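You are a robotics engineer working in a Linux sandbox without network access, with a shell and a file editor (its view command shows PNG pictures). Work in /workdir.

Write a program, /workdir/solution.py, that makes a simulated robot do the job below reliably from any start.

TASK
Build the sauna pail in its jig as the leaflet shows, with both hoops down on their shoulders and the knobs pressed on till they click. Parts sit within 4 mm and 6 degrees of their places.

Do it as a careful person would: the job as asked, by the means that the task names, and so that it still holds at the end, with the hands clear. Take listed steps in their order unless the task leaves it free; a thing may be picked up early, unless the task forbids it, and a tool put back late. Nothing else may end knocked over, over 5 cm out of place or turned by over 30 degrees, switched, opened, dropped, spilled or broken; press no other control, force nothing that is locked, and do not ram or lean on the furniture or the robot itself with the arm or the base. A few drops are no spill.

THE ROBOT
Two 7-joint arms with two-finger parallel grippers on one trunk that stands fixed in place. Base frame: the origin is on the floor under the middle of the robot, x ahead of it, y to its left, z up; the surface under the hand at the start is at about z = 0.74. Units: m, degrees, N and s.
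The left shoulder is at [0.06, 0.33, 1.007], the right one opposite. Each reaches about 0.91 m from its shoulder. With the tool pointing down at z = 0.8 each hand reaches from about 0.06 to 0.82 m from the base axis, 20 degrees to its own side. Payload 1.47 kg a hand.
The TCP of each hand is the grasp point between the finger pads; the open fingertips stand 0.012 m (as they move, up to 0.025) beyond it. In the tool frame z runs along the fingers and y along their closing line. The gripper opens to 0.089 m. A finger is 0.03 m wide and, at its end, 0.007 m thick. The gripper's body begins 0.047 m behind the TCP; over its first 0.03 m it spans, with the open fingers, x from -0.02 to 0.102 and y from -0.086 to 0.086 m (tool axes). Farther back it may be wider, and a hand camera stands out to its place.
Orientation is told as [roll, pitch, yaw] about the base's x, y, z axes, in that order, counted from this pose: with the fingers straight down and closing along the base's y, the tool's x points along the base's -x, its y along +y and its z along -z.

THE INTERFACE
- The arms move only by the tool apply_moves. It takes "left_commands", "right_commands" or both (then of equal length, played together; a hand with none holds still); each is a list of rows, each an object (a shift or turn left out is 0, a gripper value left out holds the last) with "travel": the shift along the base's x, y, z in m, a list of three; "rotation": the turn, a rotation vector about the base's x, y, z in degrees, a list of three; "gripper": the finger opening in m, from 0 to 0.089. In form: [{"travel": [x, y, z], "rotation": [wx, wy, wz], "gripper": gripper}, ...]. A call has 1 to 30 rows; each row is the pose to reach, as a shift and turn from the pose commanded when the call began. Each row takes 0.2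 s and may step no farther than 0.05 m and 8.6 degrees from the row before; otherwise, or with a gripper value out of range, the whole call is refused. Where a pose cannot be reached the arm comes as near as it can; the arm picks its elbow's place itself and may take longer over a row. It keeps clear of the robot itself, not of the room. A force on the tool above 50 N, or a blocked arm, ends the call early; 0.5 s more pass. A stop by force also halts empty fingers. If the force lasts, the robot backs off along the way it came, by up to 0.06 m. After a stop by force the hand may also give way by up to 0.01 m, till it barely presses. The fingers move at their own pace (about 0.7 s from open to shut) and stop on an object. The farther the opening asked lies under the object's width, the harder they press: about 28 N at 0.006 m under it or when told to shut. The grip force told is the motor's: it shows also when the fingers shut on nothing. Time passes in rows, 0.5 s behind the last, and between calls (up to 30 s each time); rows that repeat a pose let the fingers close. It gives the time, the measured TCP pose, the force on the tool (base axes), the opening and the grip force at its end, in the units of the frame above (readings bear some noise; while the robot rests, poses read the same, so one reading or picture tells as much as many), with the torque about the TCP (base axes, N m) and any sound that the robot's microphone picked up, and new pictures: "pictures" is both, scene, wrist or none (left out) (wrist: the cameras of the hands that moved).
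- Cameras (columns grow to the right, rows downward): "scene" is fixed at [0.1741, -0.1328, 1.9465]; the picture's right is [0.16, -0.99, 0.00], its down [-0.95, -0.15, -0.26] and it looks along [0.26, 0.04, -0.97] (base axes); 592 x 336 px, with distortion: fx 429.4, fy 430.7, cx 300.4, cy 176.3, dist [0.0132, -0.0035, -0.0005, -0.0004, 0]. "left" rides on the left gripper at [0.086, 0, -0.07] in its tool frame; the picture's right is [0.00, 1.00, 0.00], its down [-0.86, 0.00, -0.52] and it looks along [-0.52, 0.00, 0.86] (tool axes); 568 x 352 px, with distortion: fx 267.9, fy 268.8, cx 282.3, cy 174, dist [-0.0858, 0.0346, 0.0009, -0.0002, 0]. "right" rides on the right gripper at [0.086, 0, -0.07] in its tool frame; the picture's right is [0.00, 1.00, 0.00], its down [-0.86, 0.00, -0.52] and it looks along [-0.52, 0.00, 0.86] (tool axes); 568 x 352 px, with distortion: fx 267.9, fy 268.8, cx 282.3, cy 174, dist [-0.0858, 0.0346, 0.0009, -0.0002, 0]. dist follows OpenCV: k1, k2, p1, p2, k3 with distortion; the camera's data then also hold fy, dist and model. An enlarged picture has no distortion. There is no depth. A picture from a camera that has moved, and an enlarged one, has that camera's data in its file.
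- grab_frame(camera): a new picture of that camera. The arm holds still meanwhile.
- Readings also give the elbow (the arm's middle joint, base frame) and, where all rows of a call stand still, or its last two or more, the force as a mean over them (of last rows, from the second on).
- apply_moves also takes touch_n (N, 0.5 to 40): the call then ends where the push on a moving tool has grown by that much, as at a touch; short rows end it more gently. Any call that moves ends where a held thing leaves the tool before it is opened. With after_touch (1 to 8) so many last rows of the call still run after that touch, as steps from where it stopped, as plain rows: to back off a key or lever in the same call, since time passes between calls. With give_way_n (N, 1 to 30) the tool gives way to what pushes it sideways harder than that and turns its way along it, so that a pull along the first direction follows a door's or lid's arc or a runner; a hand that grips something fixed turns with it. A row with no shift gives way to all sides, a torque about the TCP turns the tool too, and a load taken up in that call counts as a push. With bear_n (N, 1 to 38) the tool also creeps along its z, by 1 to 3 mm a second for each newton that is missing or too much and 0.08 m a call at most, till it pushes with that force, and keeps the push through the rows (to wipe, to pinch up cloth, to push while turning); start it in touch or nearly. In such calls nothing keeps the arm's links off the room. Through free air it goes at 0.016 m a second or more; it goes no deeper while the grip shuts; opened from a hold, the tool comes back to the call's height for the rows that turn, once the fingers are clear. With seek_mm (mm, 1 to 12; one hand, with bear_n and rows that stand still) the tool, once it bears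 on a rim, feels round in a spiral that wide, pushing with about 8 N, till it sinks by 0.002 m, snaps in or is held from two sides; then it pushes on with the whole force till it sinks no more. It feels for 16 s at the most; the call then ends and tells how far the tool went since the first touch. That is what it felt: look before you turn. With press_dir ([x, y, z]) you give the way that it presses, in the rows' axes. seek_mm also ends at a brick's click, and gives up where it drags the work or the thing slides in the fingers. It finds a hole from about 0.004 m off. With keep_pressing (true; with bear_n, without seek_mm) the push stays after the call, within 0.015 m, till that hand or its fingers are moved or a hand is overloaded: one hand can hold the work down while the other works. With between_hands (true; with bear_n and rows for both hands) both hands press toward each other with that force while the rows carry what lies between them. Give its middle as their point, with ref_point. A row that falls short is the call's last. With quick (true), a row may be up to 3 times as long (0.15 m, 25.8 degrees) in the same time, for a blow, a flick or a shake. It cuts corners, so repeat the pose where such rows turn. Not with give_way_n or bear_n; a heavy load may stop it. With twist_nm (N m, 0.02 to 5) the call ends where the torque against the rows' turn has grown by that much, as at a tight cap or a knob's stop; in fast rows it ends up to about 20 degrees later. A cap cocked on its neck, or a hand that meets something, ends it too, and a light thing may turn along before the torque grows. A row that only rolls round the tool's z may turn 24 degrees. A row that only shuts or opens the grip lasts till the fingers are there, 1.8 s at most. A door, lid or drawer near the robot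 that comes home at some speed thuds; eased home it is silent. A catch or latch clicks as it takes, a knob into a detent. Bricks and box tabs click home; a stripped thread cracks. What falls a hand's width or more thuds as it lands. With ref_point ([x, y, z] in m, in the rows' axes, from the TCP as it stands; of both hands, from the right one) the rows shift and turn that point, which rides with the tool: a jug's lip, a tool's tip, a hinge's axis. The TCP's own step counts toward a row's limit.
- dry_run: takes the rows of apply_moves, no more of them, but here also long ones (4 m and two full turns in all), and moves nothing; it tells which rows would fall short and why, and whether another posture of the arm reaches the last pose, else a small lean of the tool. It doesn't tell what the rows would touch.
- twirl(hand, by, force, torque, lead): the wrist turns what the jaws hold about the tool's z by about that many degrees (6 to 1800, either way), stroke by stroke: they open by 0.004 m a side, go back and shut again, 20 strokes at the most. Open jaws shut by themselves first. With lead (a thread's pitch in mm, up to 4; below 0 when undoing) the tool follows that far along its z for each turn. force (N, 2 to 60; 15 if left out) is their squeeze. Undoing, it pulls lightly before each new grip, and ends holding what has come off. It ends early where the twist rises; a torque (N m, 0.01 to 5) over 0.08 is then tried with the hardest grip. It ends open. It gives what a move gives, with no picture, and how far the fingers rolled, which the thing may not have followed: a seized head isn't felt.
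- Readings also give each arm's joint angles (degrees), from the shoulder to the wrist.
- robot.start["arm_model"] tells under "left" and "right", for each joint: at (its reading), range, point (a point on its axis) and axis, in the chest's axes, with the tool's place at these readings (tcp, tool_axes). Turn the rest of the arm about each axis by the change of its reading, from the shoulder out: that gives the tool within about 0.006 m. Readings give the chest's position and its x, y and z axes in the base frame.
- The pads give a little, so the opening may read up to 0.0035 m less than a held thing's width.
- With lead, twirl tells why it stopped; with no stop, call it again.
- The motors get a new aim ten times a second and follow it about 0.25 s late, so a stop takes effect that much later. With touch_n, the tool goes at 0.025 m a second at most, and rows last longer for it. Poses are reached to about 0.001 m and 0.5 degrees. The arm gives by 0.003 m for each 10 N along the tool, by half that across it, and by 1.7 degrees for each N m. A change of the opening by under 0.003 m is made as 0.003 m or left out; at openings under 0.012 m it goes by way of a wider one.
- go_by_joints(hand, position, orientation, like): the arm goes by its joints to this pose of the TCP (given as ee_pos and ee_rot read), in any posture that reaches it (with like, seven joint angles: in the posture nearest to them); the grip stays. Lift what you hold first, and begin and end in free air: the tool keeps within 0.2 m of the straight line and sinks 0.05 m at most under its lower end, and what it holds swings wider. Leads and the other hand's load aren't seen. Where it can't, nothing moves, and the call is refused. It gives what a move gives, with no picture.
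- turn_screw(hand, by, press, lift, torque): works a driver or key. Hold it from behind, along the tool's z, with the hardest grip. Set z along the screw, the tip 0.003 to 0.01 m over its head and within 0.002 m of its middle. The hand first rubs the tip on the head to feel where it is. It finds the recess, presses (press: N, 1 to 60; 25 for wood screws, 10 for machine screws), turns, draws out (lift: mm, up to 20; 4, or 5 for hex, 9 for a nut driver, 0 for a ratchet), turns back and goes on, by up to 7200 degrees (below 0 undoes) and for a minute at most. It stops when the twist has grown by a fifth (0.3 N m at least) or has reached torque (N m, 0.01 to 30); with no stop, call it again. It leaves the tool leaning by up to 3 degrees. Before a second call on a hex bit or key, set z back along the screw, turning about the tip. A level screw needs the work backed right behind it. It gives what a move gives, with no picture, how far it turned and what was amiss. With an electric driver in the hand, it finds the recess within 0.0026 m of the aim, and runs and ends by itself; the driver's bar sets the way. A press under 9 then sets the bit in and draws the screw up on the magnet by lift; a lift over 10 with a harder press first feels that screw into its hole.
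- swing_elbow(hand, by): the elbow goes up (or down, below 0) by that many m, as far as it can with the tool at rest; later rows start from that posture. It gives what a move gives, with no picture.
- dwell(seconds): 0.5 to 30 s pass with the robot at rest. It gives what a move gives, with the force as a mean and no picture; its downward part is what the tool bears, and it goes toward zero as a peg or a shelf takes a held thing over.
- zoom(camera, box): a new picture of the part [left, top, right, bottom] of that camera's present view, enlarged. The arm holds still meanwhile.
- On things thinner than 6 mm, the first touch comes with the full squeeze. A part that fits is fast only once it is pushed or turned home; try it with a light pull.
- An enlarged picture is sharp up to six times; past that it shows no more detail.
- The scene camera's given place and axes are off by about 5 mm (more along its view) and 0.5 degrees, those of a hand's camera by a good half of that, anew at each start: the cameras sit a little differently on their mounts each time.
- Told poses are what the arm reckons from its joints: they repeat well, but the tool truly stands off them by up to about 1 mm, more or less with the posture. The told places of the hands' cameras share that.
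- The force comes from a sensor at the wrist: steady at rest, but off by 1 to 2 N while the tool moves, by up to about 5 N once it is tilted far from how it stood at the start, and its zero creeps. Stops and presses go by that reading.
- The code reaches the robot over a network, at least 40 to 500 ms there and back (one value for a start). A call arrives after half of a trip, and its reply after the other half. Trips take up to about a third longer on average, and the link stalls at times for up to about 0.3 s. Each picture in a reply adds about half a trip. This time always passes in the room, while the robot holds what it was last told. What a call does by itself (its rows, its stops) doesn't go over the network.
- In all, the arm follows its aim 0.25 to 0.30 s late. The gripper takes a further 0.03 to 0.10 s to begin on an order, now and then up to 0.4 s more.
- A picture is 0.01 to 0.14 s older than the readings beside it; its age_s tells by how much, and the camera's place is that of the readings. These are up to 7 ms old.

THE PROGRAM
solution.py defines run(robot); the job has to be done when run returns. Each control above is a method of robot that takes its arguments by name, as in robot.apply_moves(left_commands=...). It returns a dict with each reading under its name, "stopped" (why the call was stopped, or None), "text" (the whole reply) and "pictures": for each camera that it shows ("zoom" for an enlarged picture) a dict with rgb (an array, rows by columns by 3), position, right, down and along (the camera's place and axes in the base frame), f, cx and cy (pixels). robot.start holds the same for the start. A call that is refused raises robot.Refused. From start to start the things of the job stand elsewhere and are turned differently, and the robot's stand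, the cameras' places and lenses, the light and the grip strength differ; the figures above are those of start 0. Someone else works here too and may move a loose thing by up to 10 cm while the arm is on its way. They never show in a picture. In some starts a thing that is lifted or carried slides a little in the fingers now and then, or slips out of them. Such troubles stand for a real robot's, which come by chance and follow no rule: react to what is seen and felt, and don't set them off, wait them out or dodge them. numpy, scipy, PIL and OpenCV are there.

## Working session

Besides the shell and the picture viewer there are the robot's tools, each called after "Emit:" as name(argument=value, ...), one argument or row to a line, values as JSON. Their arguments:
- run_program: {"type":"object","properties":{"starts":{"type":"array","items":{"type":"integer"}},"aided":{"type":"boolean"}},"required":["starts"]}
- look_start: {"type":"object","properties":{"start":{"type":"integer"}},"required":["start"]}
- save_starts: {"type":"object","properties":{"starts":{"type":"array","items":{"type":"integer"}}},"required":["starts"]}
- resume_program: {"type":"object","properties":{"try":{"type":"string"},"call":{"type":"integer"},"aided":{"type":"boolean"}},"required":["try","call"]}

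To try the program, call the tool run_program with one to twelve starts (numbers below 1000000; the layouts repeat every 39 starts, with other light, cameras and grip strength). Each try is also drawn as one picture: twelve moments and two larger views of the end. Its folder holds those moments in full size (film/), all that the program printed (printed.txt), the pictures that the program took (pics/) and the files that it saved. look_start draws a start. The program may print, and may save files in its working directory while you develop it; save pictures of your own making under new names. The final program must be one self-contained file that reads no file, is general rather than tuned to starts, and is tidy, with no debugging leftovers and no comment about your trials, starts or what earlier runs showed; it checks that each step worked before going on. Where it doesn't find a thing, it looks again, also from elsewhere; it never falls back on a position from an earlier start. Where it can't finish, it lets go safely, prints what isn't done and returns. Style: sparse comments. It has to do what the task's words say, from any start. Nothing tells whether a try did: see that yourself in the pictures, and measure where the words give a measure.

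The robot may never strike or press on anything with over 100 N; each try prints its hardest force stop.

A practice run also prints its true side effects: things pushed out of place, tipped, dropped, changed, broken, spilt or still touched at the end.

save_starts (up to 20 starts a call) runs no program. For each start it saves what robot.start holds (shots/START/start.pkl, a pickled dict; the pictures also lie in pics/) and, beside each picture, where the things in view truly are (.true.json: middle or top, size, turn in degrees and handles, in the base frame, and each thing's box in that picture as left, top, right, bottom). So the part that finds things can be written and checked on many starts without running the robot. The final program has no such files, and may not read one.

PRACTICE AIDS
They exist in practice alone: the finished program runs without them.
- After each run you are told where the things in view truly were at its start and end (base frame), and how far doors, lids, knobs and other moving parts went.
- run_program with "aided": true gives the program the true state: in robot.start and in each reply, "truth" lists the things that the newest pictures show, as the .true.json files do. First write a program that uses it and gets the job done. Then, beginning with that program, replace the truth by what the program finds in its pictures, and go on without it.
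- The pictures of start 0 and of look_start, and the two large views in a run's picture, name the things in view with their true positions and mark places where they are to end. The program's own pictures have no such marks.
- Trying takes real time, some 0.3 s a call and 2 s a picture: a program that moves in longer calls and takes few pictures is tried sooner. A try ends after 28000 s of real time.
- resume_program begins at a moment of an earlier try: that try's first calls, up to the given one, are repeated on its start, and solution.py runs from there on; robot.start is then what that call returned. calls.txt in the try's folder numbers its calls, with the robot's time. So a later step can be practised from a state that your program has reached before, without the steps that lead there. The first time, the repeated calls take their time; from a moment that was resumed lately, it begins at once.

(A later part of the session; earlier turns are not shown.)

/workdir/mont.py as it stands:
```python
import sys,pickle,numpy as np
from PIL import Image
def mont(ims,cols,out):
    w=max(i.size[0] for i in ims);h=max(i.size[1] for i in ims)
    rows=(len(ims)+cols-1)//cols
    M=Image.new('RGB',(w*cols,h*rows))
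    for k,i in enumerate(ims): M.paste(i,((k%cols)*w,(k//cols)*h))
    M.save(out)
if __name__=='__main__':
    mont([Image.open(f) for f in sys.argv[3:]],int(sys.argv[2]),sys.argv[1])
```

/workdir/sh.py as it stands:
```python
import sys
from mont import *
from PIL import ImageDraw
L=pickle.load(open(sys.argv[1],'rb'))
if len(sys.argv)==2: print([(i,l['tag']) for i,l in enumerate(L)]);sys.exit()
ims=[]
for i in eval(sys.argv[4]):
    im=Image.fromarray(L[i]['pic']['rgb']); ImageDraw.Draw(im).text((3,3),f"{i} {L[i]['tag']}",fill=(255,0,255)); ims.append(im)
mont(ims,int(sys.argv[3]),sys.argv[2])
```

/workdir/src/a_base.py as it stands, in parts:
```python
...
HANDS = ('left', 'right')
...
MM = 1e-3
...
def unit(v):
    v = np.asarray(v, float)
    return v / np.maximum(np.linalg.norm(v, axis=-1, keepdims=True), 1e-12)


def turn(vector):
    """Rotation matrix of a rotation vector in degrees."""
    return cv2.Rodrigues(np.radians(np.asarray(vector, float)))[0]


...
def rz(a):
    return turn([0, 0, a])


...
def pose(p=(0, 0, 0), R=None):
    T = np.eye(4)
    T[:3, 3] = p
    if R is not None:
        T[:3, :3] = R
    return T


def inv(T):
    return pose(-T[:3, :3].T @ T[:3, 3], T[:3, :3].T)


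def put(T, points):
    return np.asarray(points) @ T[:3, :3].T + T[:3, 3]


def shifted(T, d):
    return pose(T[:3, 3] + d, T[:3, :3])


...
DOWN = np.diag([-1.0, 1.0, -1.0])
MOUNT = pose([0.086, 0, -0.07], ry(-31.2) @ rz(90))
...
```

View /workdir/v/a.png

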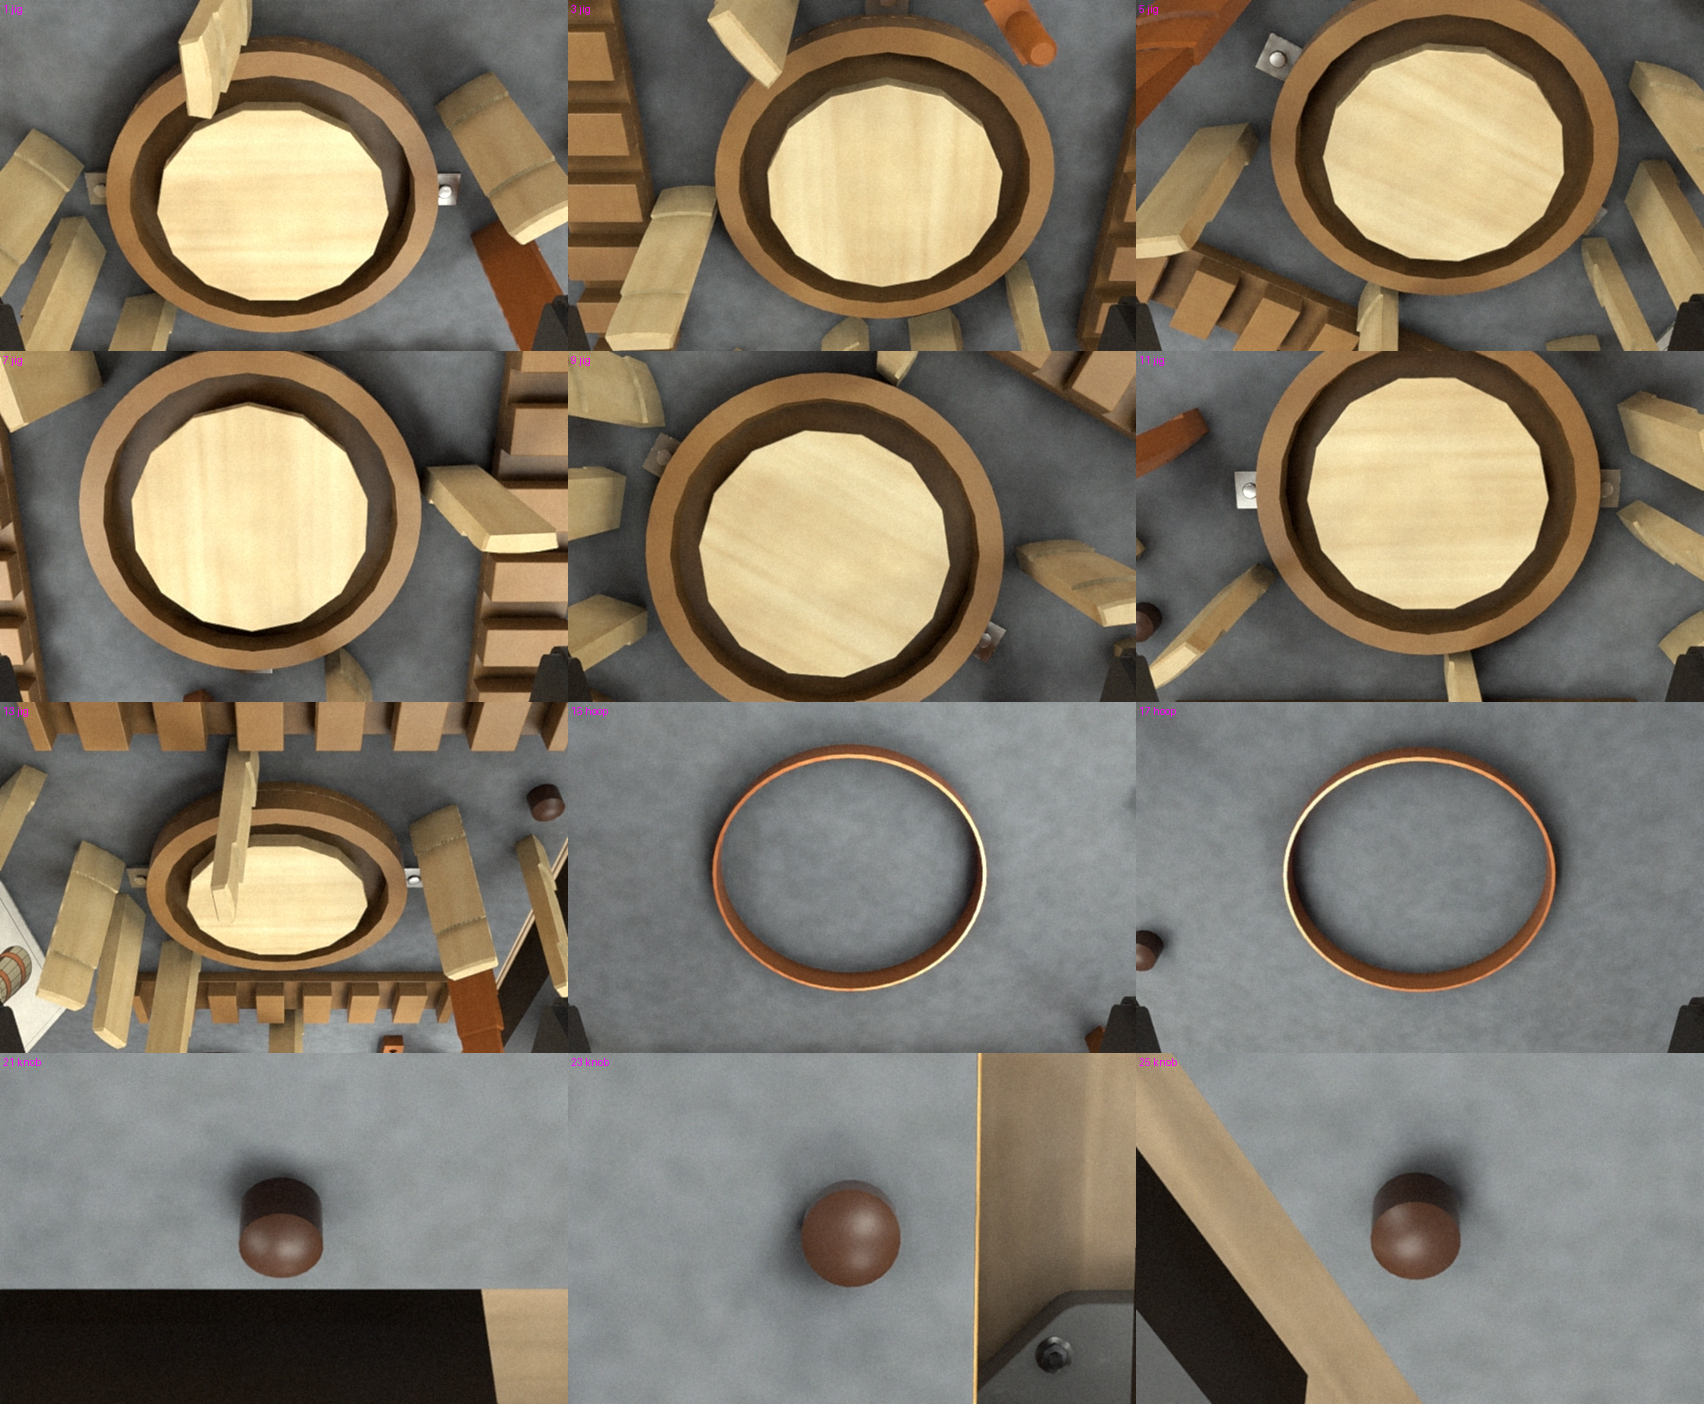

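```bash
cd /workdir; python sh.py runs/007_start3/log.pkl v/a.png 4 "[27,29,30,31,32,33,34,35,36,37,38,39]";  python sh.py runs/007_start3/log.pkl v/b.png 3 "[48,49,50,51,53,57,59,52,56,67,71,73]"
```

```text
(no output)
```

View /workdir/v/a.png

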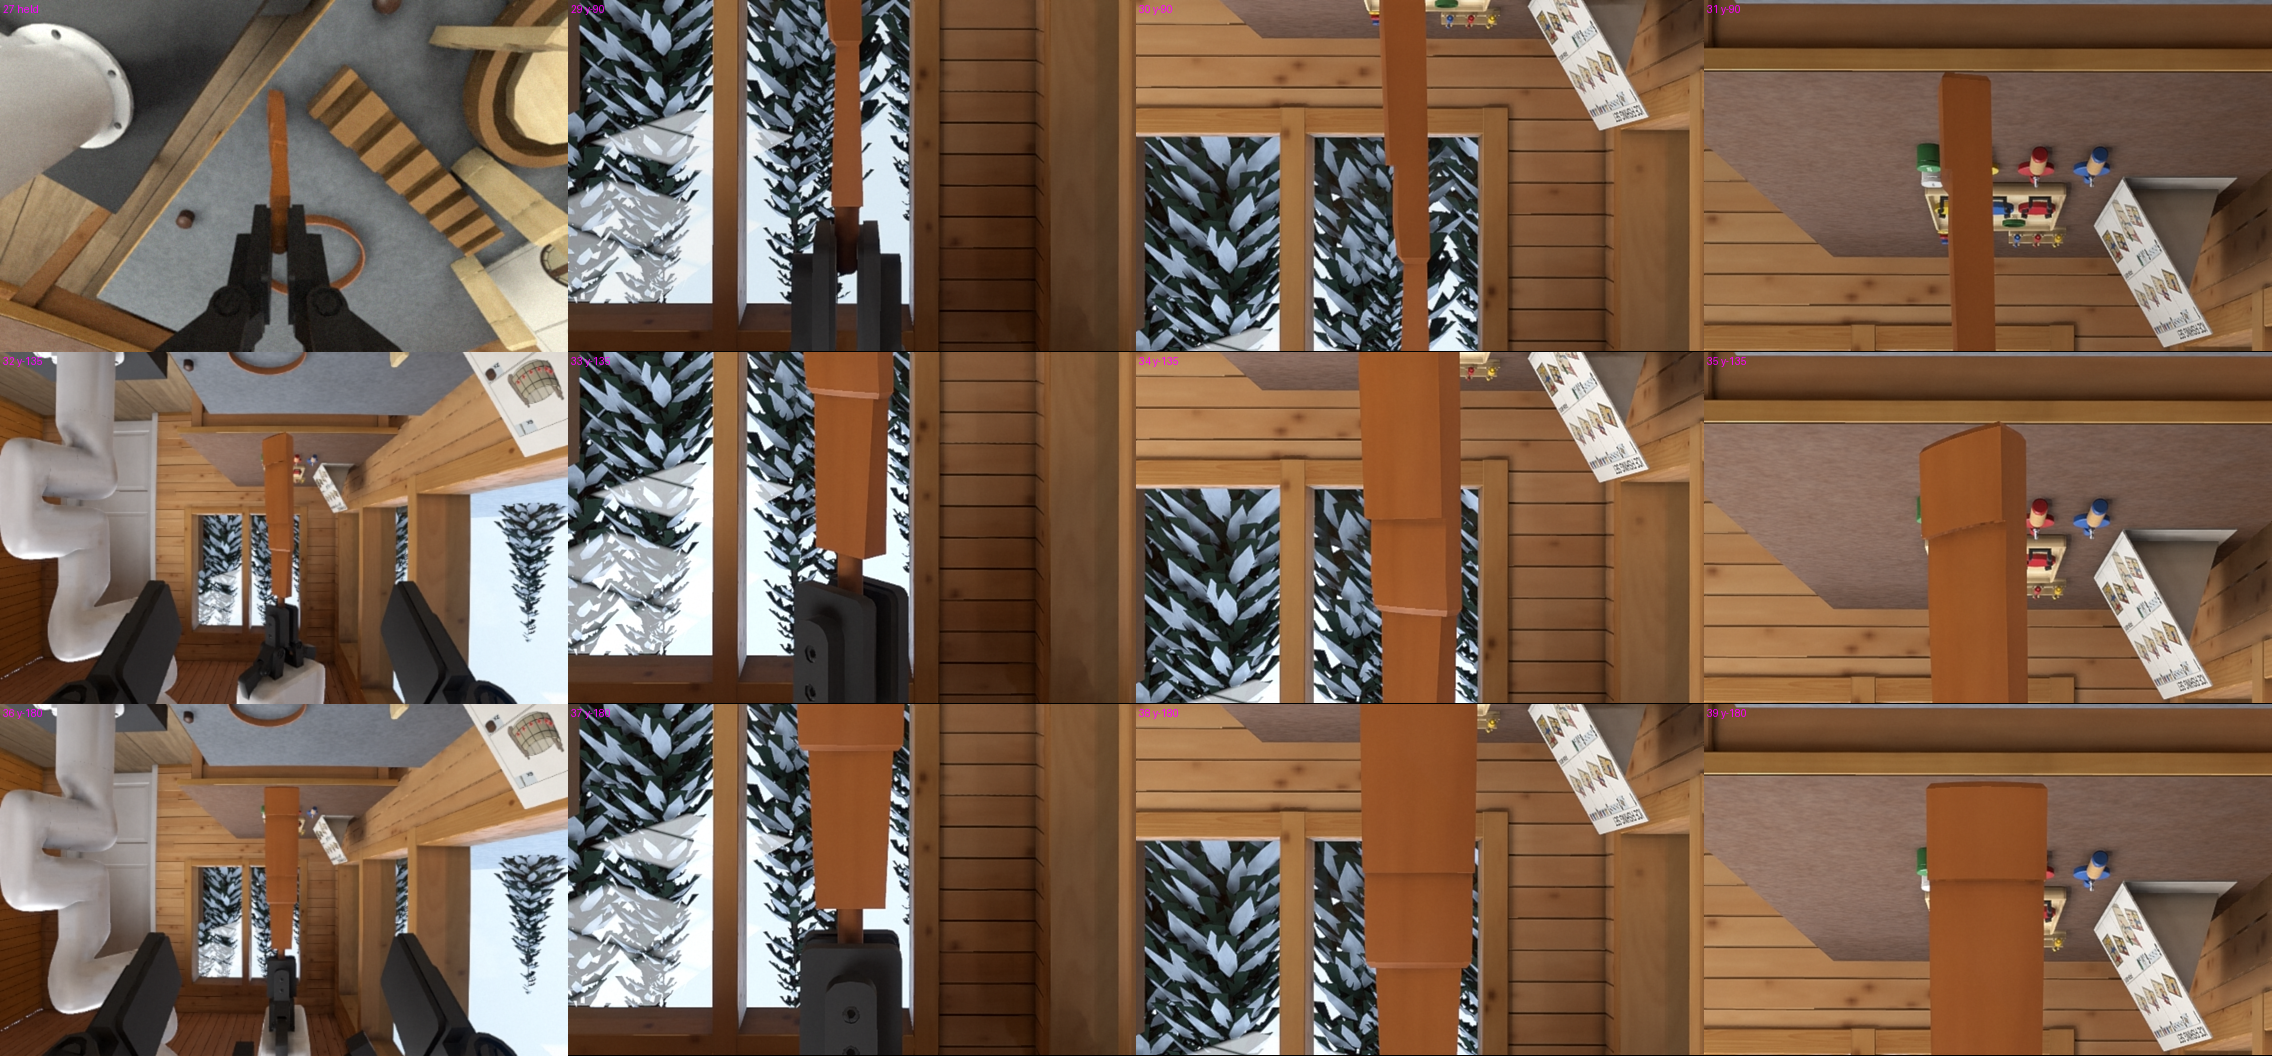

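View /workdir/v/b.png

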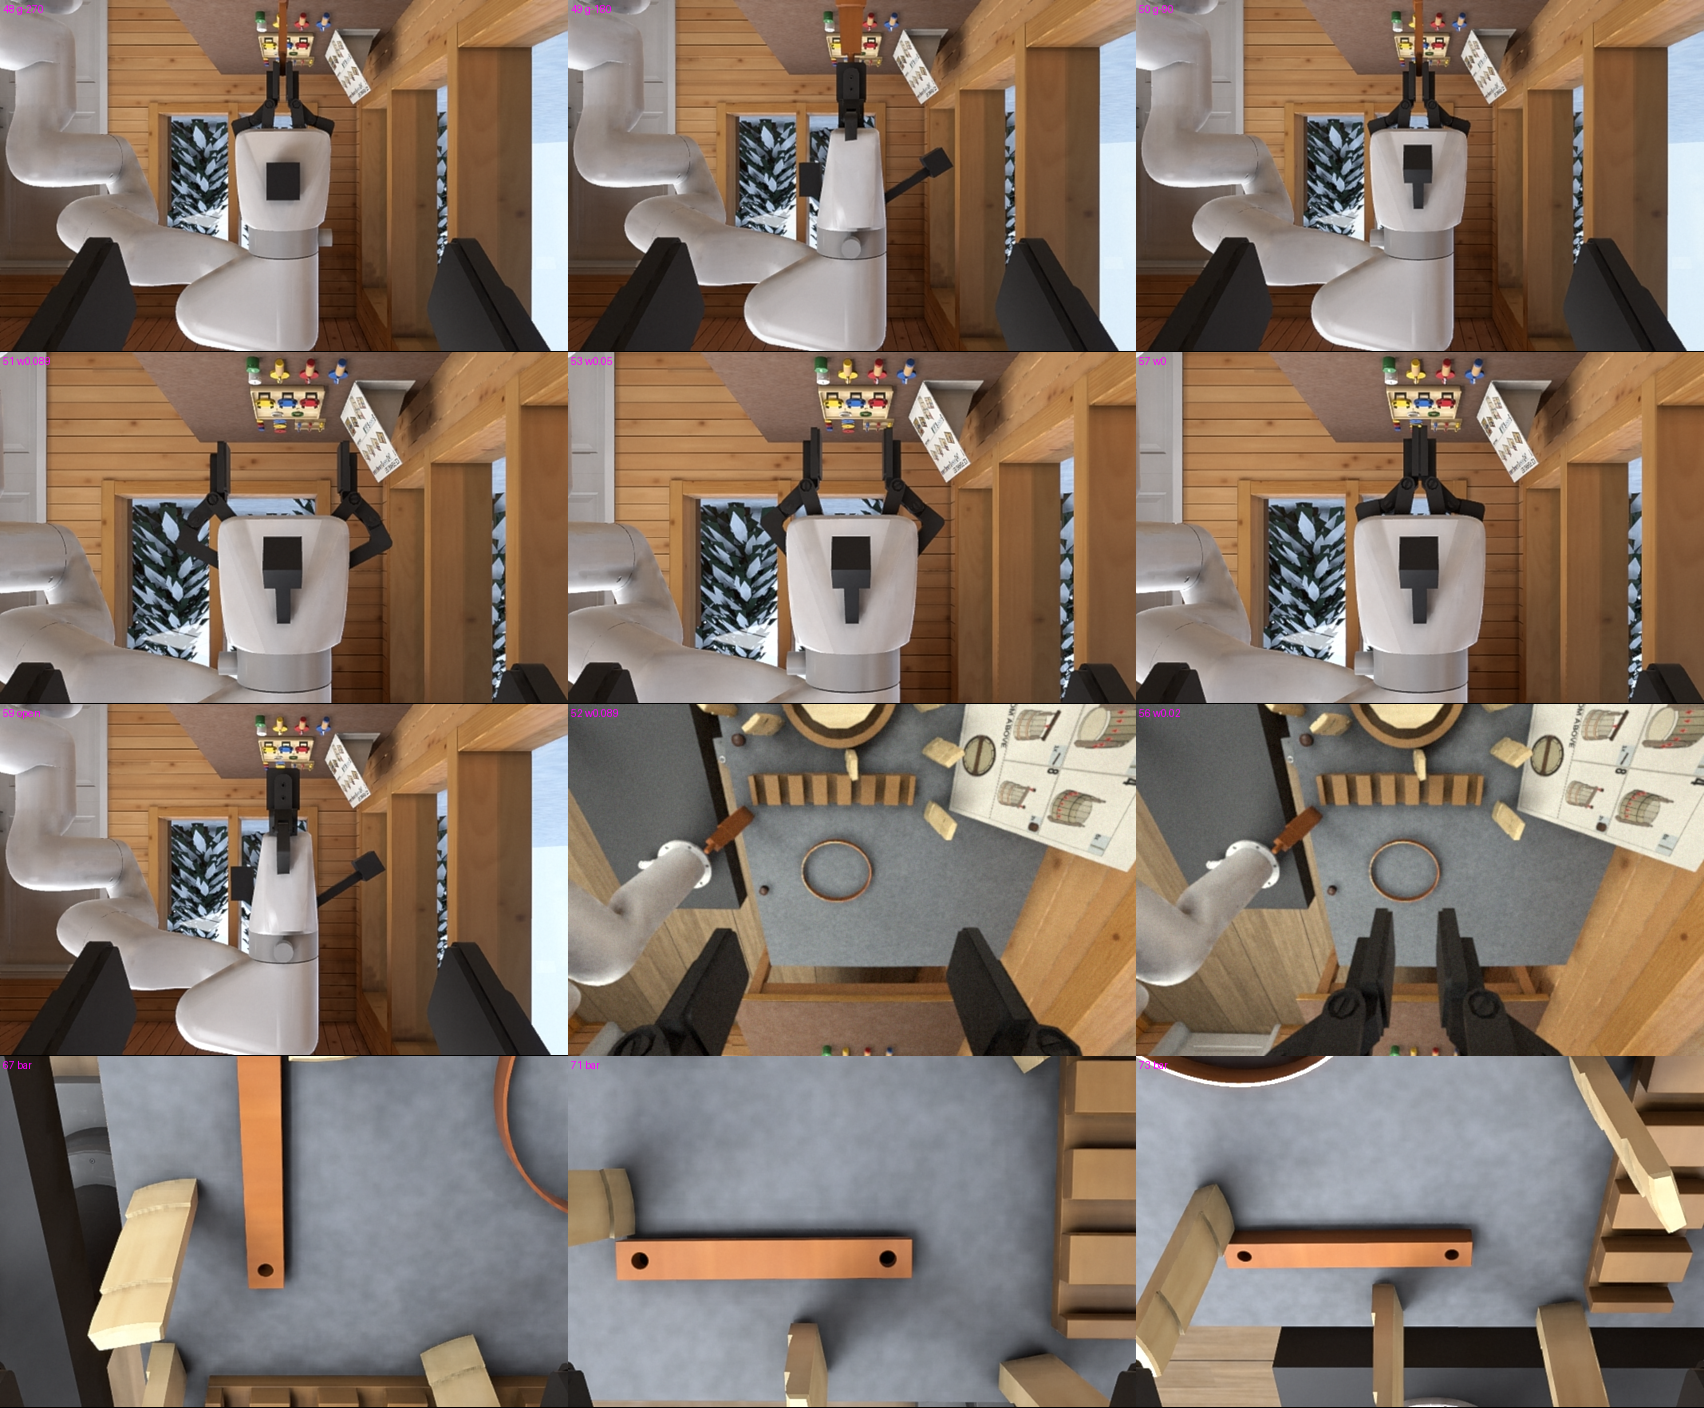

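```bash
cd /workdir; cat > rect.py <<'E'
exec(open('src/a_base.py').read())
import pickle
from PIL import Image,ImageDraw
from mont import mont
def proj(p,X):
    C=np.array([p['right'],p['down'],p['along']]); c=(X-p['position'])@C.T; x=c[...,:2]/c[...,2:]
    if 'dist' in p:
        k=p['dist'];r2=(x*x).sum(-1,keepdims=True); a,b=x[...,:1],x[...,1:]
        x=x*(1+k[0]*r2+k[1]*r2*r2)+np.concatenate([2*k[2]*a*b+k[3]*(r2+2*a*a),k[2]*(r2+2*b*b)+2*k[3]*a*b],-1)
    return x*[p['f'],p.get('fy',p['f'])]+[p['cx'],p['cy']]
def tool(l,h): return pose(l['st'][h+'_ee_pos'],Rotation.from_euler('xyz',l['st'][h+'_ee_rot'],degrees=True).as_matrix()@DOWN)
def rect(pics,o,u,v,ur,vr,s,g=10,gam=0.7):
    U,V=np.meshgrid(np.arange(ur[0],ur[1],1/s),np.arange(vr[0],vr[1],1/s))
    X=o+MM*(U[...,None]*u+V[...,None]*v); im=np.zeros(U.shape+(3,),np.uint8)
    for p in pics:
        m=proj(p,X).astype(np.float32); a=cv2.remap(p['rgb'],m[...,0],m[...,1],cv2.INTER_CUBIC)
        ok=(m[...,0]>1)&(m[...,0]<p['rgb'].shape[1]-2)&(m[...,1]>1)&(m[...,1]<p['rgb'].shape[0]-2); im[ok]=a[ok]
    im=Image.fromarray((255*(im/255)**gam).astype(np.uint8)); d=ImageDraw.Draw(im,'RGBA')
    for a in range(-1000,1000,g):
        x=(a-ur[0])*s; d.line([x,0,x,im.size[1]],fill=(0,255,255,70)); d.text((x+1,0),str(a),fill=(255,255,0))
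        y=(a-vr[0])*s; d.line([0,y,im.size[0],y],fill=(0,255,255,70)); d.text((0,y),str(a),fill=(255,255,0))
    return im
E
python - <<'E'
exec(open('rect.py').read())
L=pickle.load(open('runs/007_start3/log.pkl','rb'))
ims=[]
for i,ax in ((51,1),(55,1),(59,0)):
    T=tool(L[i],'right'); ims.append(rect([L[i]['pic']],T[:3,3],T[:3,ax],T[:3,2],(-100,110) if ax else (-110,110),(-260,40),3))
mont(ims,3,'v/a.png')
ims=[]
for ii,ax in (((29,30,31),1),((37,38,39),0),((45,46,47),1)):
    T=tool(L[ii[0]],'right'); ims.append(rect([L[i]['pic'] for i in ii],T[:3,3],T[:3,ax],T[:3,2],(-25,25),(-10,220),6,5))
L=pickle.load(open('runs/006_start3/log.pkl','rb'))
for ii,ax in (((5,6),1),((11,12),0)):
    T=tool(L[ii[0]],'right'); ims.append(rect([L[i]['pic'] for i in ii],T[:3,3],T[:3,ax],T[:3,2],(-25,25),(-20,210),6,5))
mont(ims,5,'v/b.png')
E
```

```text
(no output)
```

View /workdir/v/a.png

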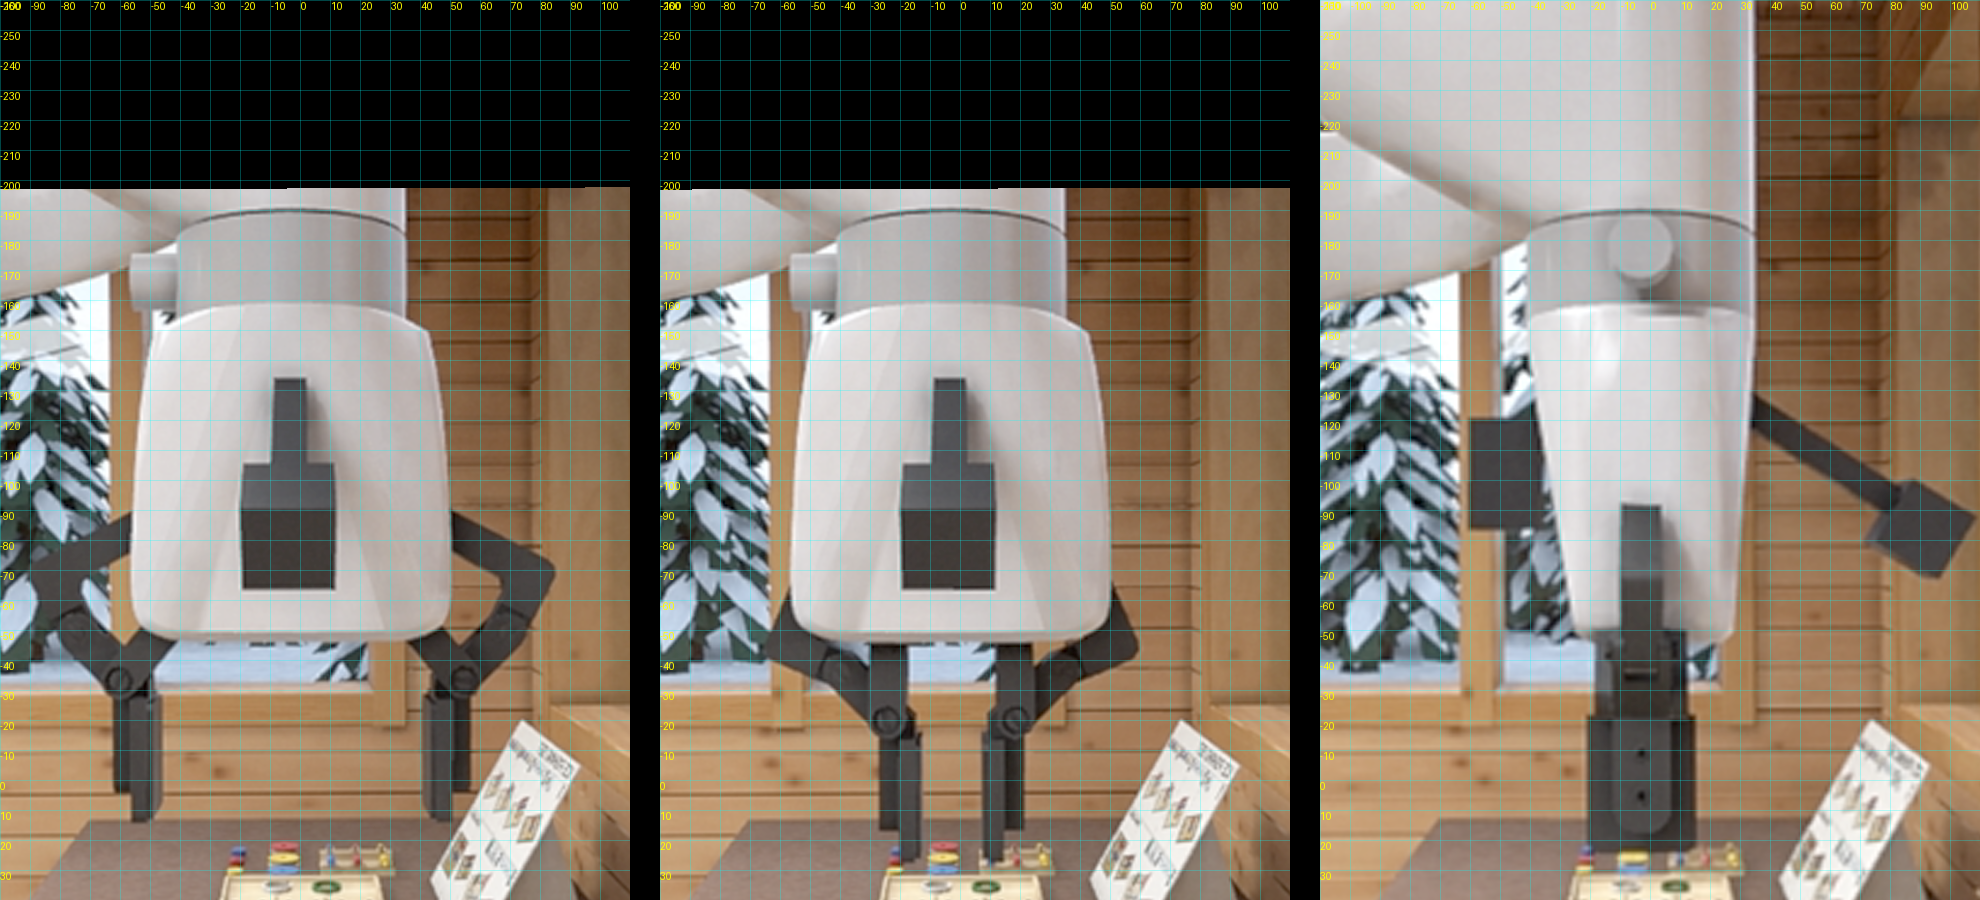

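View /workdir/v/b.png

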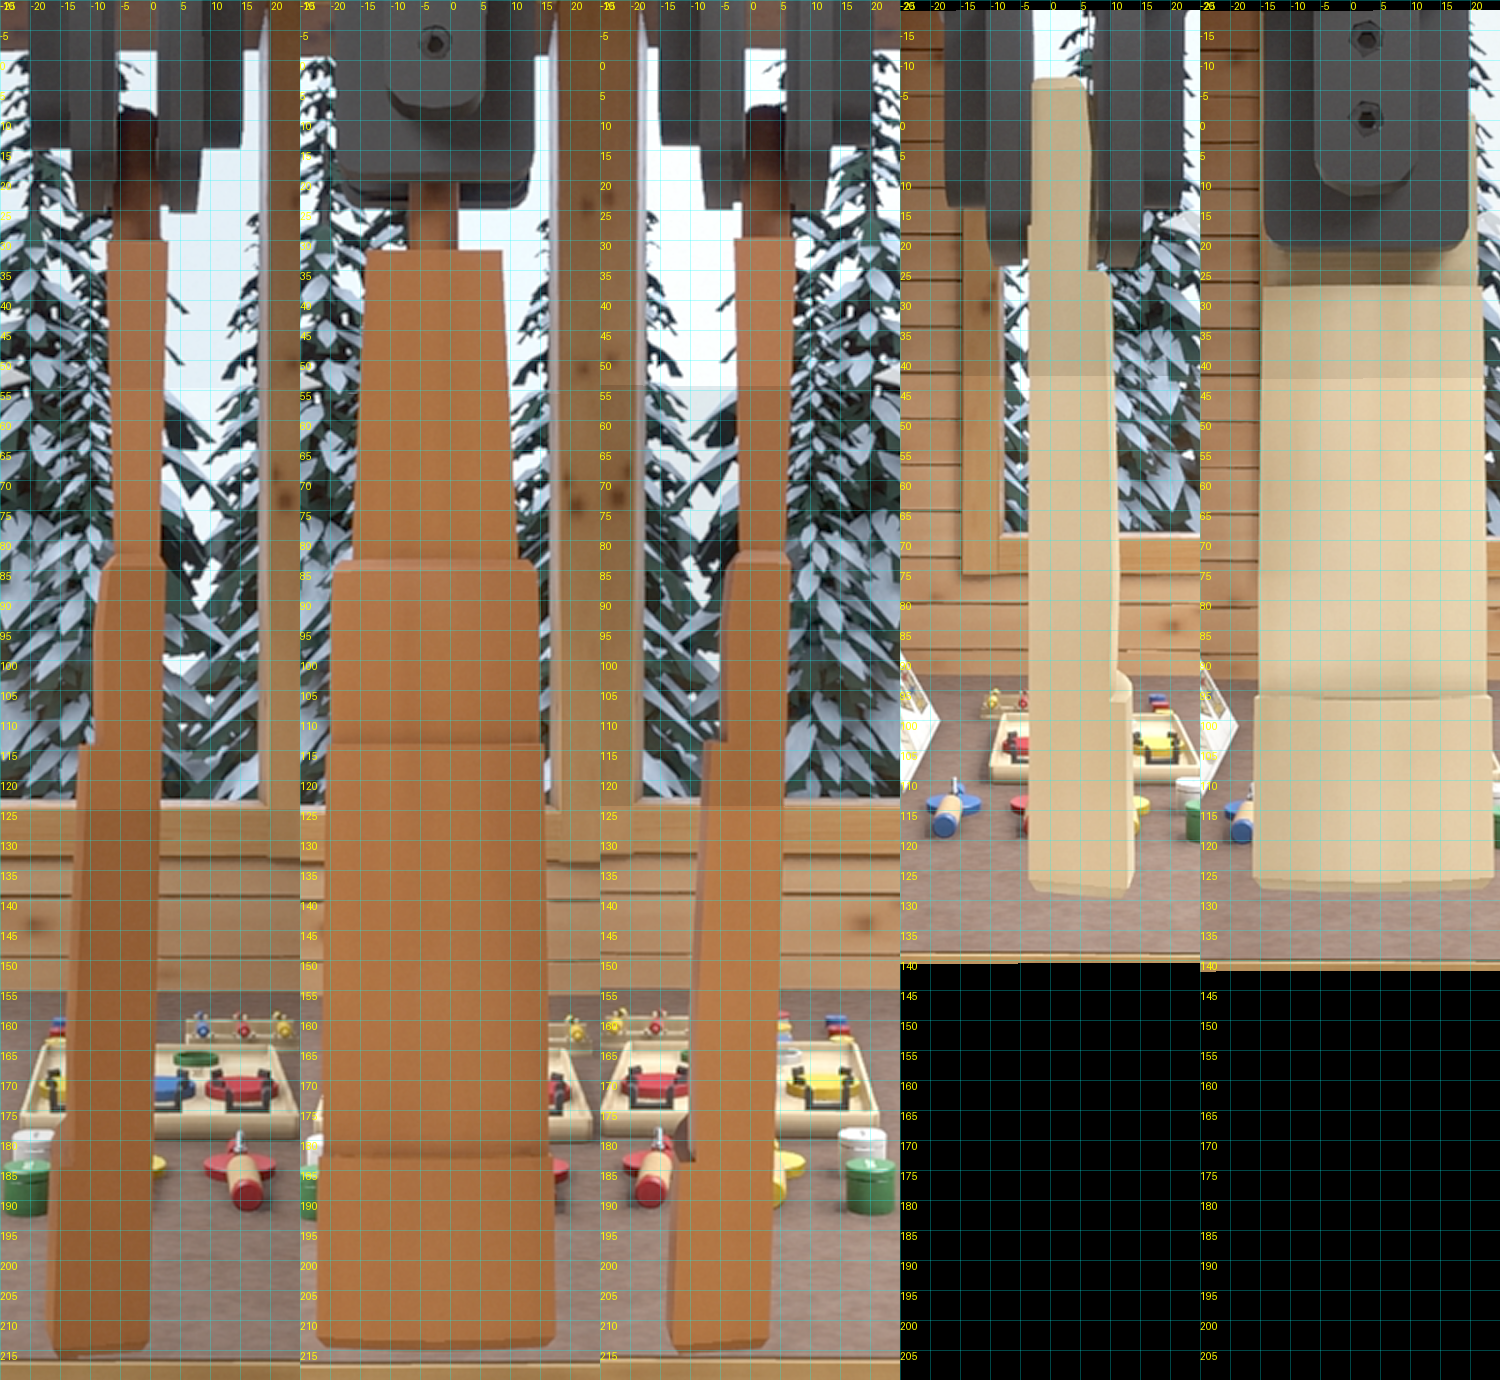

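```bash
cd /workdir; cat > src/b_solid.py <<'E'


# ---------------------------------------------------------------- solids

FELT, PALE, BROWN, RED, DARK, PAPER = range(6)


class Solid:
    """Convex pieces, each spanned by a lower and an upper ring of corners (mm, counter-clockwise)."""

    def __init__(self, pieces, colour, spacing=4.0):
        self.colour = colour
        self.pieces = [np.array(p, float) * MM for p in pieces]
        self.corners = np.concatenate([p.reshape(-1, 3) for p in self.pieces])
        self.middle = (self.corners.min(0) + self.corners.max(0)) / 2
        self.radius = np.linalg.norm(self.corners - self.middle, axis=1).max()
        self.planes = np.tile([0, 0, 0, -1.0], (len(pieces), max(p.shape[1] for p in self.pieces) + 2, 1))
        edges, skin = [], []
        for planes, (low, high) in zip(self.planes, self.pieces):
            low2, high2 = np.roll(low, -1, 0), np.roll(high, -1, 0)
            side = unit(np.cross(high2 - low, high - low2))
            cap = unit(np.cross(low - low.mean(0), low2 - low.mean(0)).sum(0))
            normals = np.r_[side, [cap, -cap]]
            planes[:len(normals)] = np.c_[normals, -(np.r_[low, high] @ normals.T).max(0)]
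            for i in range(len(low)):
                edges += [(low[i], high[i], side[i], side[i - 1]), (low[i], low2[i], side[i], -cap),
                          (high[i], high2[i], side[i], cap)]
            layers = int(np.linalg.norm(high - low, axis=1).max() / (spacing * MM)) + 2
            for s in np.linspace(0, 1, layers):
                ring = low + s * (high - low)
                skin += [spread(a, b, spacing * MM) for a, b in zip(ring, np.roll(ring, -1, 0))]
                if s in (0, 1):
                    skin += [spread(a, ring.mean(0), spacing * MM) for a in np.concatenate(skin[-len(ring):])]
        skin = np.concatenate(skin)
        self.skin = skin[np.unique(np.round(skin / (0.7 * spacing * MM)), axis=0, return_index=True)[1]]
        self.skin = np.r_[self.corners, self.skin]
        rows = []
        for a, b, n1, n2 in edges:
            rows += [(p, unit(b - a), n1, n2) for p in spread(a, b, 0.6 * spacing * MM)]
        p, t, n1, n2 = np.array(rows).transpose(1, 0, 2)
        free = (self.distance(p + 0.3 * MM * (n1 - n2)) > 0) & (self.distance(p + 0.3 * MM * (n2 - n1)) > 0)
        self.edge, self.tangent, self.n1, self.n2 = p[free], t[free], n1[free], n2[free]
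        self.sharp = (self.n1 * self.n2).sum(1) < 0.7

    def distance(self, points):
        """Signed distance, somewhat short near corners."""
        d = points @ self.planes[..., :3].reshape(-1, 3).T + self.planes[..., 3].ravel()
        return d.reshape(len(points), len(self.planes), -1).max(2).min(1)

    def hides(self, eye, points, margin):
        """Which points lie behind this solid, grown by the margin, as seen from the eye."""
        ray = points - eye
        s = np.clip(ray @ (self.middle - eye) / (ray * ray).sum(1), 0, 1)
        near = np.linalg.norm(eye + s[:, None] * ray - self.middle, axis=1) < self.radius + abs(margin)
        if near.any():
            rate = np.einsum('nk,pfk->npf', ray[near], self.planes[..., :3])
            rate[np.abs(rate) < 1e-12] = 1e-12
            cut = -(self.planes[..., :3] @ eye + self.planes[..., 3] - margin) / rate
            enter, leave = np.where(rate < 0, cut, 0).max(2), np.where(rate > 0, cut, 1).min(2)
            near[near] = (enter < np.minimum(leave, 1)).any(1)
        return near


def spread(a, b, step):
    n = max(1, int(round(np.linalg.norm(b - a) / step)))
    return a + (np.arange(n)[:, None] + 0.5) / n * (b - a)


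def oblong(x0, x1, y0, y1, z):
    return [(x0, y0, z), (x1, y0, z), (x1, y1, z), (x0, y1, z)]


def box(x0, x1, y0, y1, z0, z1):
    return [oblong(x0, x1, y0, y1, z0), oblong(x0, x1, y0, y1, z1)]


def circle(r, z, n=20, x=0.0):
    a = np.arange(n) * 2 * np.pi / n
    return np.c_[x + r * np.cos(a), r * np.sin(a), np.full(n, z)]


def tube(inner, outer, z0, z1, n):
    rings = [(circle(inner, z, n), circle(outer, z, n)) for z in (z0, z1)]
    return [[[a[i - 1], b[i - 1], b[i], a[i]] for a, b in rings] for i in range(n)]


class Thing:
    def __init__(self, kind, solid, T):
        self.kind, self.solid, self.T = kind, solid, T

    @property
    def middle(self):
        return put(self.T, self.solid.middle)

    def skin(self):
        return put(self.T, self.solid.skin)
E
cat > src/d_view.py <<'E'


# ---------------------------------------------------------------- pictures

class View:
    """A picture without distortion, its camera's pose and the class of each pixel's colour."""

    def __init__(self, picture, hand, opening, offsets):
        self.hand, self.opening, self.offsets = hand, opening, offsets
        self.f = np.array([picture['f'], picture.get('fy', picture['f'])])
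        self.c = np.array([picture['cx'], picture['cy']])
        self.rgb = np.ascontiguousarray(picture['rgb'])
        if 'dist' in picture:
            K = np.array([[self.f[0], 0, self.c[0]], [0, self.f[1], self.c[1]], [0, 0, 1]])
            self.rgb = cv2.undistort(self.rgb, K, np.array(picture['dist'], float))
        self.size = np.array(self.rgb.shape[1::-1])
        axes = np.array([picture['right'], picture['down'], picture['along']], float).T
        self.told = pose(picture['position'], Rotation.from_matrix(axes).as_matrix())
        self.tone = np.sqrt(cv2.GaussianBlur(self.rgb.astype(np.float32), (0, 0), 0.7) + 12)
        self.odds = None

    @property
    def T(self):
        return self.told @ self.offsets[self.hand]

    @property
    def tool(self):
        return self.told @ inv(MOUNT)

    def project(self, points, T=None):
        p = put(inv(self.T if T is None else T), points)
        return p[..., :2] / np.maximum(p[..., 2:], 1e-3) * self.f + self.c

    def inside(self, uv, border=2):
        return ((uv >= border) & (uv <= self.size - 1 - border)).all(-1)

    def rays(self, uv):
        return np.c_[(np.reshape(uv, (-1, 2)) - self.c) / self.f, np.ones(np.size(uv) // 2)] @ self.T[:3, :3].T

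    def on_plane(self, uv, z):
        ray, eye = self.rays(uv), self.T[:3, 3]
        return eye + ray * ((z - eye[2]) / np.minimum(ray[:, 2:], -1e-3))


def sample(image, uv):
    uv = uv.astype(np.float32)
    return cv2.remap(image, uv[..., 0], uv[..., 1], cv2.INTER_LINEAR, borderMode=cv2.BORDER_REPLICATE)


def hidden(eye, points, things, margin=1.0 * MM):
    result = np.zeros(len(points), bool)
    for thing in things:
        back = inv(thing.T)
        result |= thing.solid.hides(put(back, eye), put(back, points), margin)
    return result


def visible_edges(thing, view, others, most=160):
    """Indices of the edge points in sight, and which of them lie on the outline."""
    solid = thing.solid
    eye = put(inv(thing.T), view.T[:3, 3])
    sight = unit(eye - solid.edge)
    a, b = (solid.n1 * sight).sum(1), (solid.n2 * sight).sum(1)
    outline = a * b <= 0
    index = np.flatnonzero(outline | (solid.sharp & (a > 0.15) & (b > 0.15)))
    index = index[view.inside(view.project(put(thing.T, solid.edge[index])), 4)]
    index = index[np.linspace(0, len(index) - 1, min(len(index), 2 * most)).astype(int)]
    lifted = solid.edge[index] + 0.4 * MM * unit(solid.n1[index] + solid.n2[index])
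    index = index[~solid.hides(eye, lifted, 0.0)]
    index = index[~hidden(view.T[:3, 3], put(thing.T, solid.edge[index] + 2 * MM * sight[index]), others)]
    index = index[np.linspace(0, len(index) - 1, min(len(index), most)).astype(int)]
    return index, outline[index]


def match_edges(thing, view, index, outline, reach):
    """For each edge point the likeliest edge in the picture within reach (m): pixel, normal, weight, px per m."""
    solid, R = thing.solid, thing.T[:3, :3]
    points = put(thing.T, solid.edge[index])
    uv = view.project(points)
    along = unit(view.project(points + MM * solid.tangent[index] @ R.T) - uv)
    normal = along[:, ::-1] * [1, -1]
    out = view.project(points + MM * (solid.n1[index] + solid.n2[index]) @ R.T) - uv
    normal *= np.where((normal * out).sum(1) < 0, -1, 1)[:, None]
    scale = view.f[0] / put(inv(view.T), points)[:, 2]
    span = float(np.clip(reach * np.median(scale), 1.6, 30))
    steps = np.arange(-np.ceil(span) - 3, np.ceil(span) + 3.1, 0.5)
    line = uv[:, None] + steps[:, None] * normal[:, None]
    tone = sum(sample(view.tone, line + s * along[:, None]) for s in (-1.2, 0, 1.2)) / 3
    slope = np.linalg.norm(tone[:, 2:] - tone[:, :-2], axis=2)
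    before, here, after = slope[:, :-2], slope[:, 1:-1], slope[:, 2:]
    steps, line = steps[2:-2], line[:, 2:-2]
    merit = here ** 2 / (here ** 2 + 0.45 ** 2) * ((here >= before) & (here > after)) * view.inside(line)
    if view.odds is not None:
        mine = view.odds[solid.colour]
        within, beyond = (sample(mine, line + s * normal[:, None]) for s in (-2.0, 2.5))
        merit *= (0.08 + 0.92 * within) * np.where(outline[:, None], 1 - 0.45 * beyond, 0.25 + 0.45 * beyond)
    best = (merit * np.exp(-0.5 * (steps / (0.7 * span)) ** 2) * (np.abs(steps) <= span + 0.5)).argmax(1)
    pick = np.arange(len(index)), best
    bend = np.minimum(before[pick] - 2 * here[pick] + after[pick], -1e-6)
    offset = steps[best] + np.clip(0.25 * (before[pick] - after[pick]) / bend, -0.25, 0.25)
    return uv + offset[:, None] * normal, normal, merit[pick] * (best > 0), scale
E
cat > geo.py <<'E'
exec(open('src/a_base.py').read());exec(open('src/b_solid.py').read());exec(open('src/d_view.py').read())
import pickle
from PIL import Image
from mont import mont
from scipy.optimize import least_squares
def draw(view,things,others=(),k=2,crop=False):
    im=cv2.resize(view.rgb,None,fx=k,fy=k,interpolation=cv2.INTER_CUBIC)
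    for t in things:
        i,o=visible_edges(t,view,[x for x in list(things)+list(others) if x is not t],1500)
        if len(i)==0: continue
        uv=(view.project(put(t.T,t.solid.edge[i]))+0.5)*k-0.5
        for p,q in zip(uv,o): cv2.circle(im,(int(p[0]*16),int(p[1]*16)),14,(0,255,0) if q else (0,120,255),-1,cv2.LINE_AA,4)
    return Image.fromarray(im)
E
python - <<'E'
exec(open('geo.py').read())
L=pickle.load(open('runs/007_start3/log.pkl','rb'))
off={h:np.eye(4) for h in HANDS}
V=[View(l['pic'],l['cam'],l['st'][l['cam']+'_grip_width'],off) for l in L]
def tri(obs):
    A=np.zeros((3,3));b=np.zeros(3)
    for i,uv in obs:
        r=unit(V[i].rays(np.array(uv))[0]);P=np.eye(3)-np.outer(r,r);A+=P;b+=P@V[i].T[:3,3]
    return np.linalg.solve(A,b)
# base corners at +-x, ring
print(tri([(1,(157,208)),(11,(413,141)),(7,(249,51)),(3,(315,287))]))
print(tri([(1,(389,210)),(11,(172,141)),(7,(253,279)),(3,(319,85))]))
print(tri([(1,(99,191)),(11,(472,139))]),tri([(1,(445,192)),(11,(113,139))]))
E
```

```text
[0.50244329 0.02053639 0.76388174]
[0.36003508 0.02061729 0.76535185]
[0.54276592 0.01977773 0.74308581] [0.31930526 0.02089372 0.74213021]
```

```bash
cd /workdir; cat >> geo.py <<'E'
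def shapefit(make,x0,views,off,hands=(),reaches=(5,3,2,1,1),prior=None,others=(),verbose=True):
    """make(x)->list of (thing, view indices); topology must not change with x."""
    x=np.r_[x0,np.zeros(6*len(hands))];n=len(x0);base={h:off[h].copy() for h in hands}
    def seto(x):
        for k,h in enumerate(hands): off[h]=base[h]@pose(x[n+6*k:n+6*k+3]*MM,turn(x[n+6*k+3:n+6*k+6]*0.1))
    for r in reaches:
        seto(x);th=make(x[:n]);M=[]
        for k,(t,vi) in enumerate(th):
            C=t.solid.corners
            for j in vi:
                v=views[j]
                i,o=visible_edges(t,v,[u for u,w in th if u is not t and j in w]+list(others),400)
                if len(i)<3: continue
                uv,nr,w,s=match_edges(t,v,i,o,r*MM)
                # express each point by the two corners of its edge
                P=t.solid.edge[i];tg=t.solid.tangent[i];d=C[None]-P[:,None];al=(d*tg[:,None]).sum(2);perp=np.linalg.norm(d-al[...,None]*tg[:,None],axis=2)
                pc=np.concatenate([[m]*(p.size//3) for m,p in enumerate(t.solid.pieces)])
                a=np.where((perp<1e-7)&(al<0),-al,9).argmin(1);b=np.where((perp<1e-7)&(al>0),al,9).argmin(1)
                ar=np.arange(len(i));f=-al[ar,a]/(al[ar,b]-al[ar,a])
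                M.append((k,v,a,b,f,uv,nr,w,s))
        def res(y):
            seto(y);th=make(y[:n],True);out=[]
            for k,v,a,b,f,uv,nr,w,s in M:
                T,C=th[k];P=put(T,C[a]+f[:,None]*(C[b]-C[a]));out.append(((v.project(P)-uv)*nr).sum(1)/s/MM*w)
            return np.concatenate(out+[(y[:n]-x0)*(0.02 if prior is None else prior),y[n:]*0.05])
        s=least_squares(res,x,loss='cauchy',f_scale=0.25*r,diff_step=None,x_scale=1.0,max_nfev=15);x=s.x
        e=res(x)
        if verbose: print(r,np.median(np.abs(e)).round(3),x.round(2).tolist())
    seto(x);return x[:n]
def mk(spec):
    def make(x,fast=False):
        out=[]
        for pieces,T,vi in spec(x):
            out.append((T,np.concatenate([np.array(p,float).reshape(-1,3) for p in pieces])*MM) if fast else (Thing('x',Solid(pieces,0),T),vi))
        return out
    return make
def load(f,off):
    L=pickle.load(open(f,'rb'))
    return L,[View(l['pic'],l['cam'],l['st'].get(l['cam']+'_grip_width'),off) for l in L]
E
python - <<'E'
exec(open('geo.py').read())
off={h:np.eye(4) for h in HANDS}
L,V=load('runs/007_start3/log.pkl',off)
vi=[1,3,5,7,9,11,13]
def spec(x):
    T=pose([x[0]*MM,x[1]*MM,0.74],rz(x[2]))
    return [([[circle(x[3],8,14),circle(x[3],x[4],14)]],T,vi),([[circle(x[5],0,56),circle(x[5],x[7],56)]],shifted(T,[0,0,0]),[]),(tube(x[6],x[5],0,x[7],28),T,vi)][::2]
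m=mk(spec)
x=shapefit(m,[431,20.5,0,71.2,24,103,88,24],V,off,['right'])
th=[t for t,_ in m(x)]
mont([draw(V[i],th) for i in (1,7,9,13)],2,'v/a.png')
pickle.dump(off,open('off3.pkl','wb'))
E
```

```text
5 0.321 [430.35, 19.38, 0.04, 69.52, 30.71, 100.51, 86.39, 26.47, -0.81, 1.37, 2.67, 0.72, 2.02, -0.46]
3 0.206 [430.25, 19.34, 0.12, 69.59, 31.98, 100.47, 86.25, 27.89, -0.9, 0.83, 1.65, -0.91, 2.19, -0.73]
2 0.176 [430.25, 19.37, 0.13, 69.74, 32.21, 100.62, 86.32, 28.19, -0.91, 0.74, 0.86, -1.23, 2.21, -0.71]
1 0.146 [430.26, 19.41, 0.09, 69.93, 32.29, 100.85, 86.48, 28.33, -0.79, 0.72, -0.08, -1.32, 2.03, -0.48]
1 0.144 [430.26, 19.41, 0.07, 69.94, 32.3, 100.86, 86.49, 28.35, -0.78, 0.69, -0.13, -1.36, 2.01, -0.39]
```

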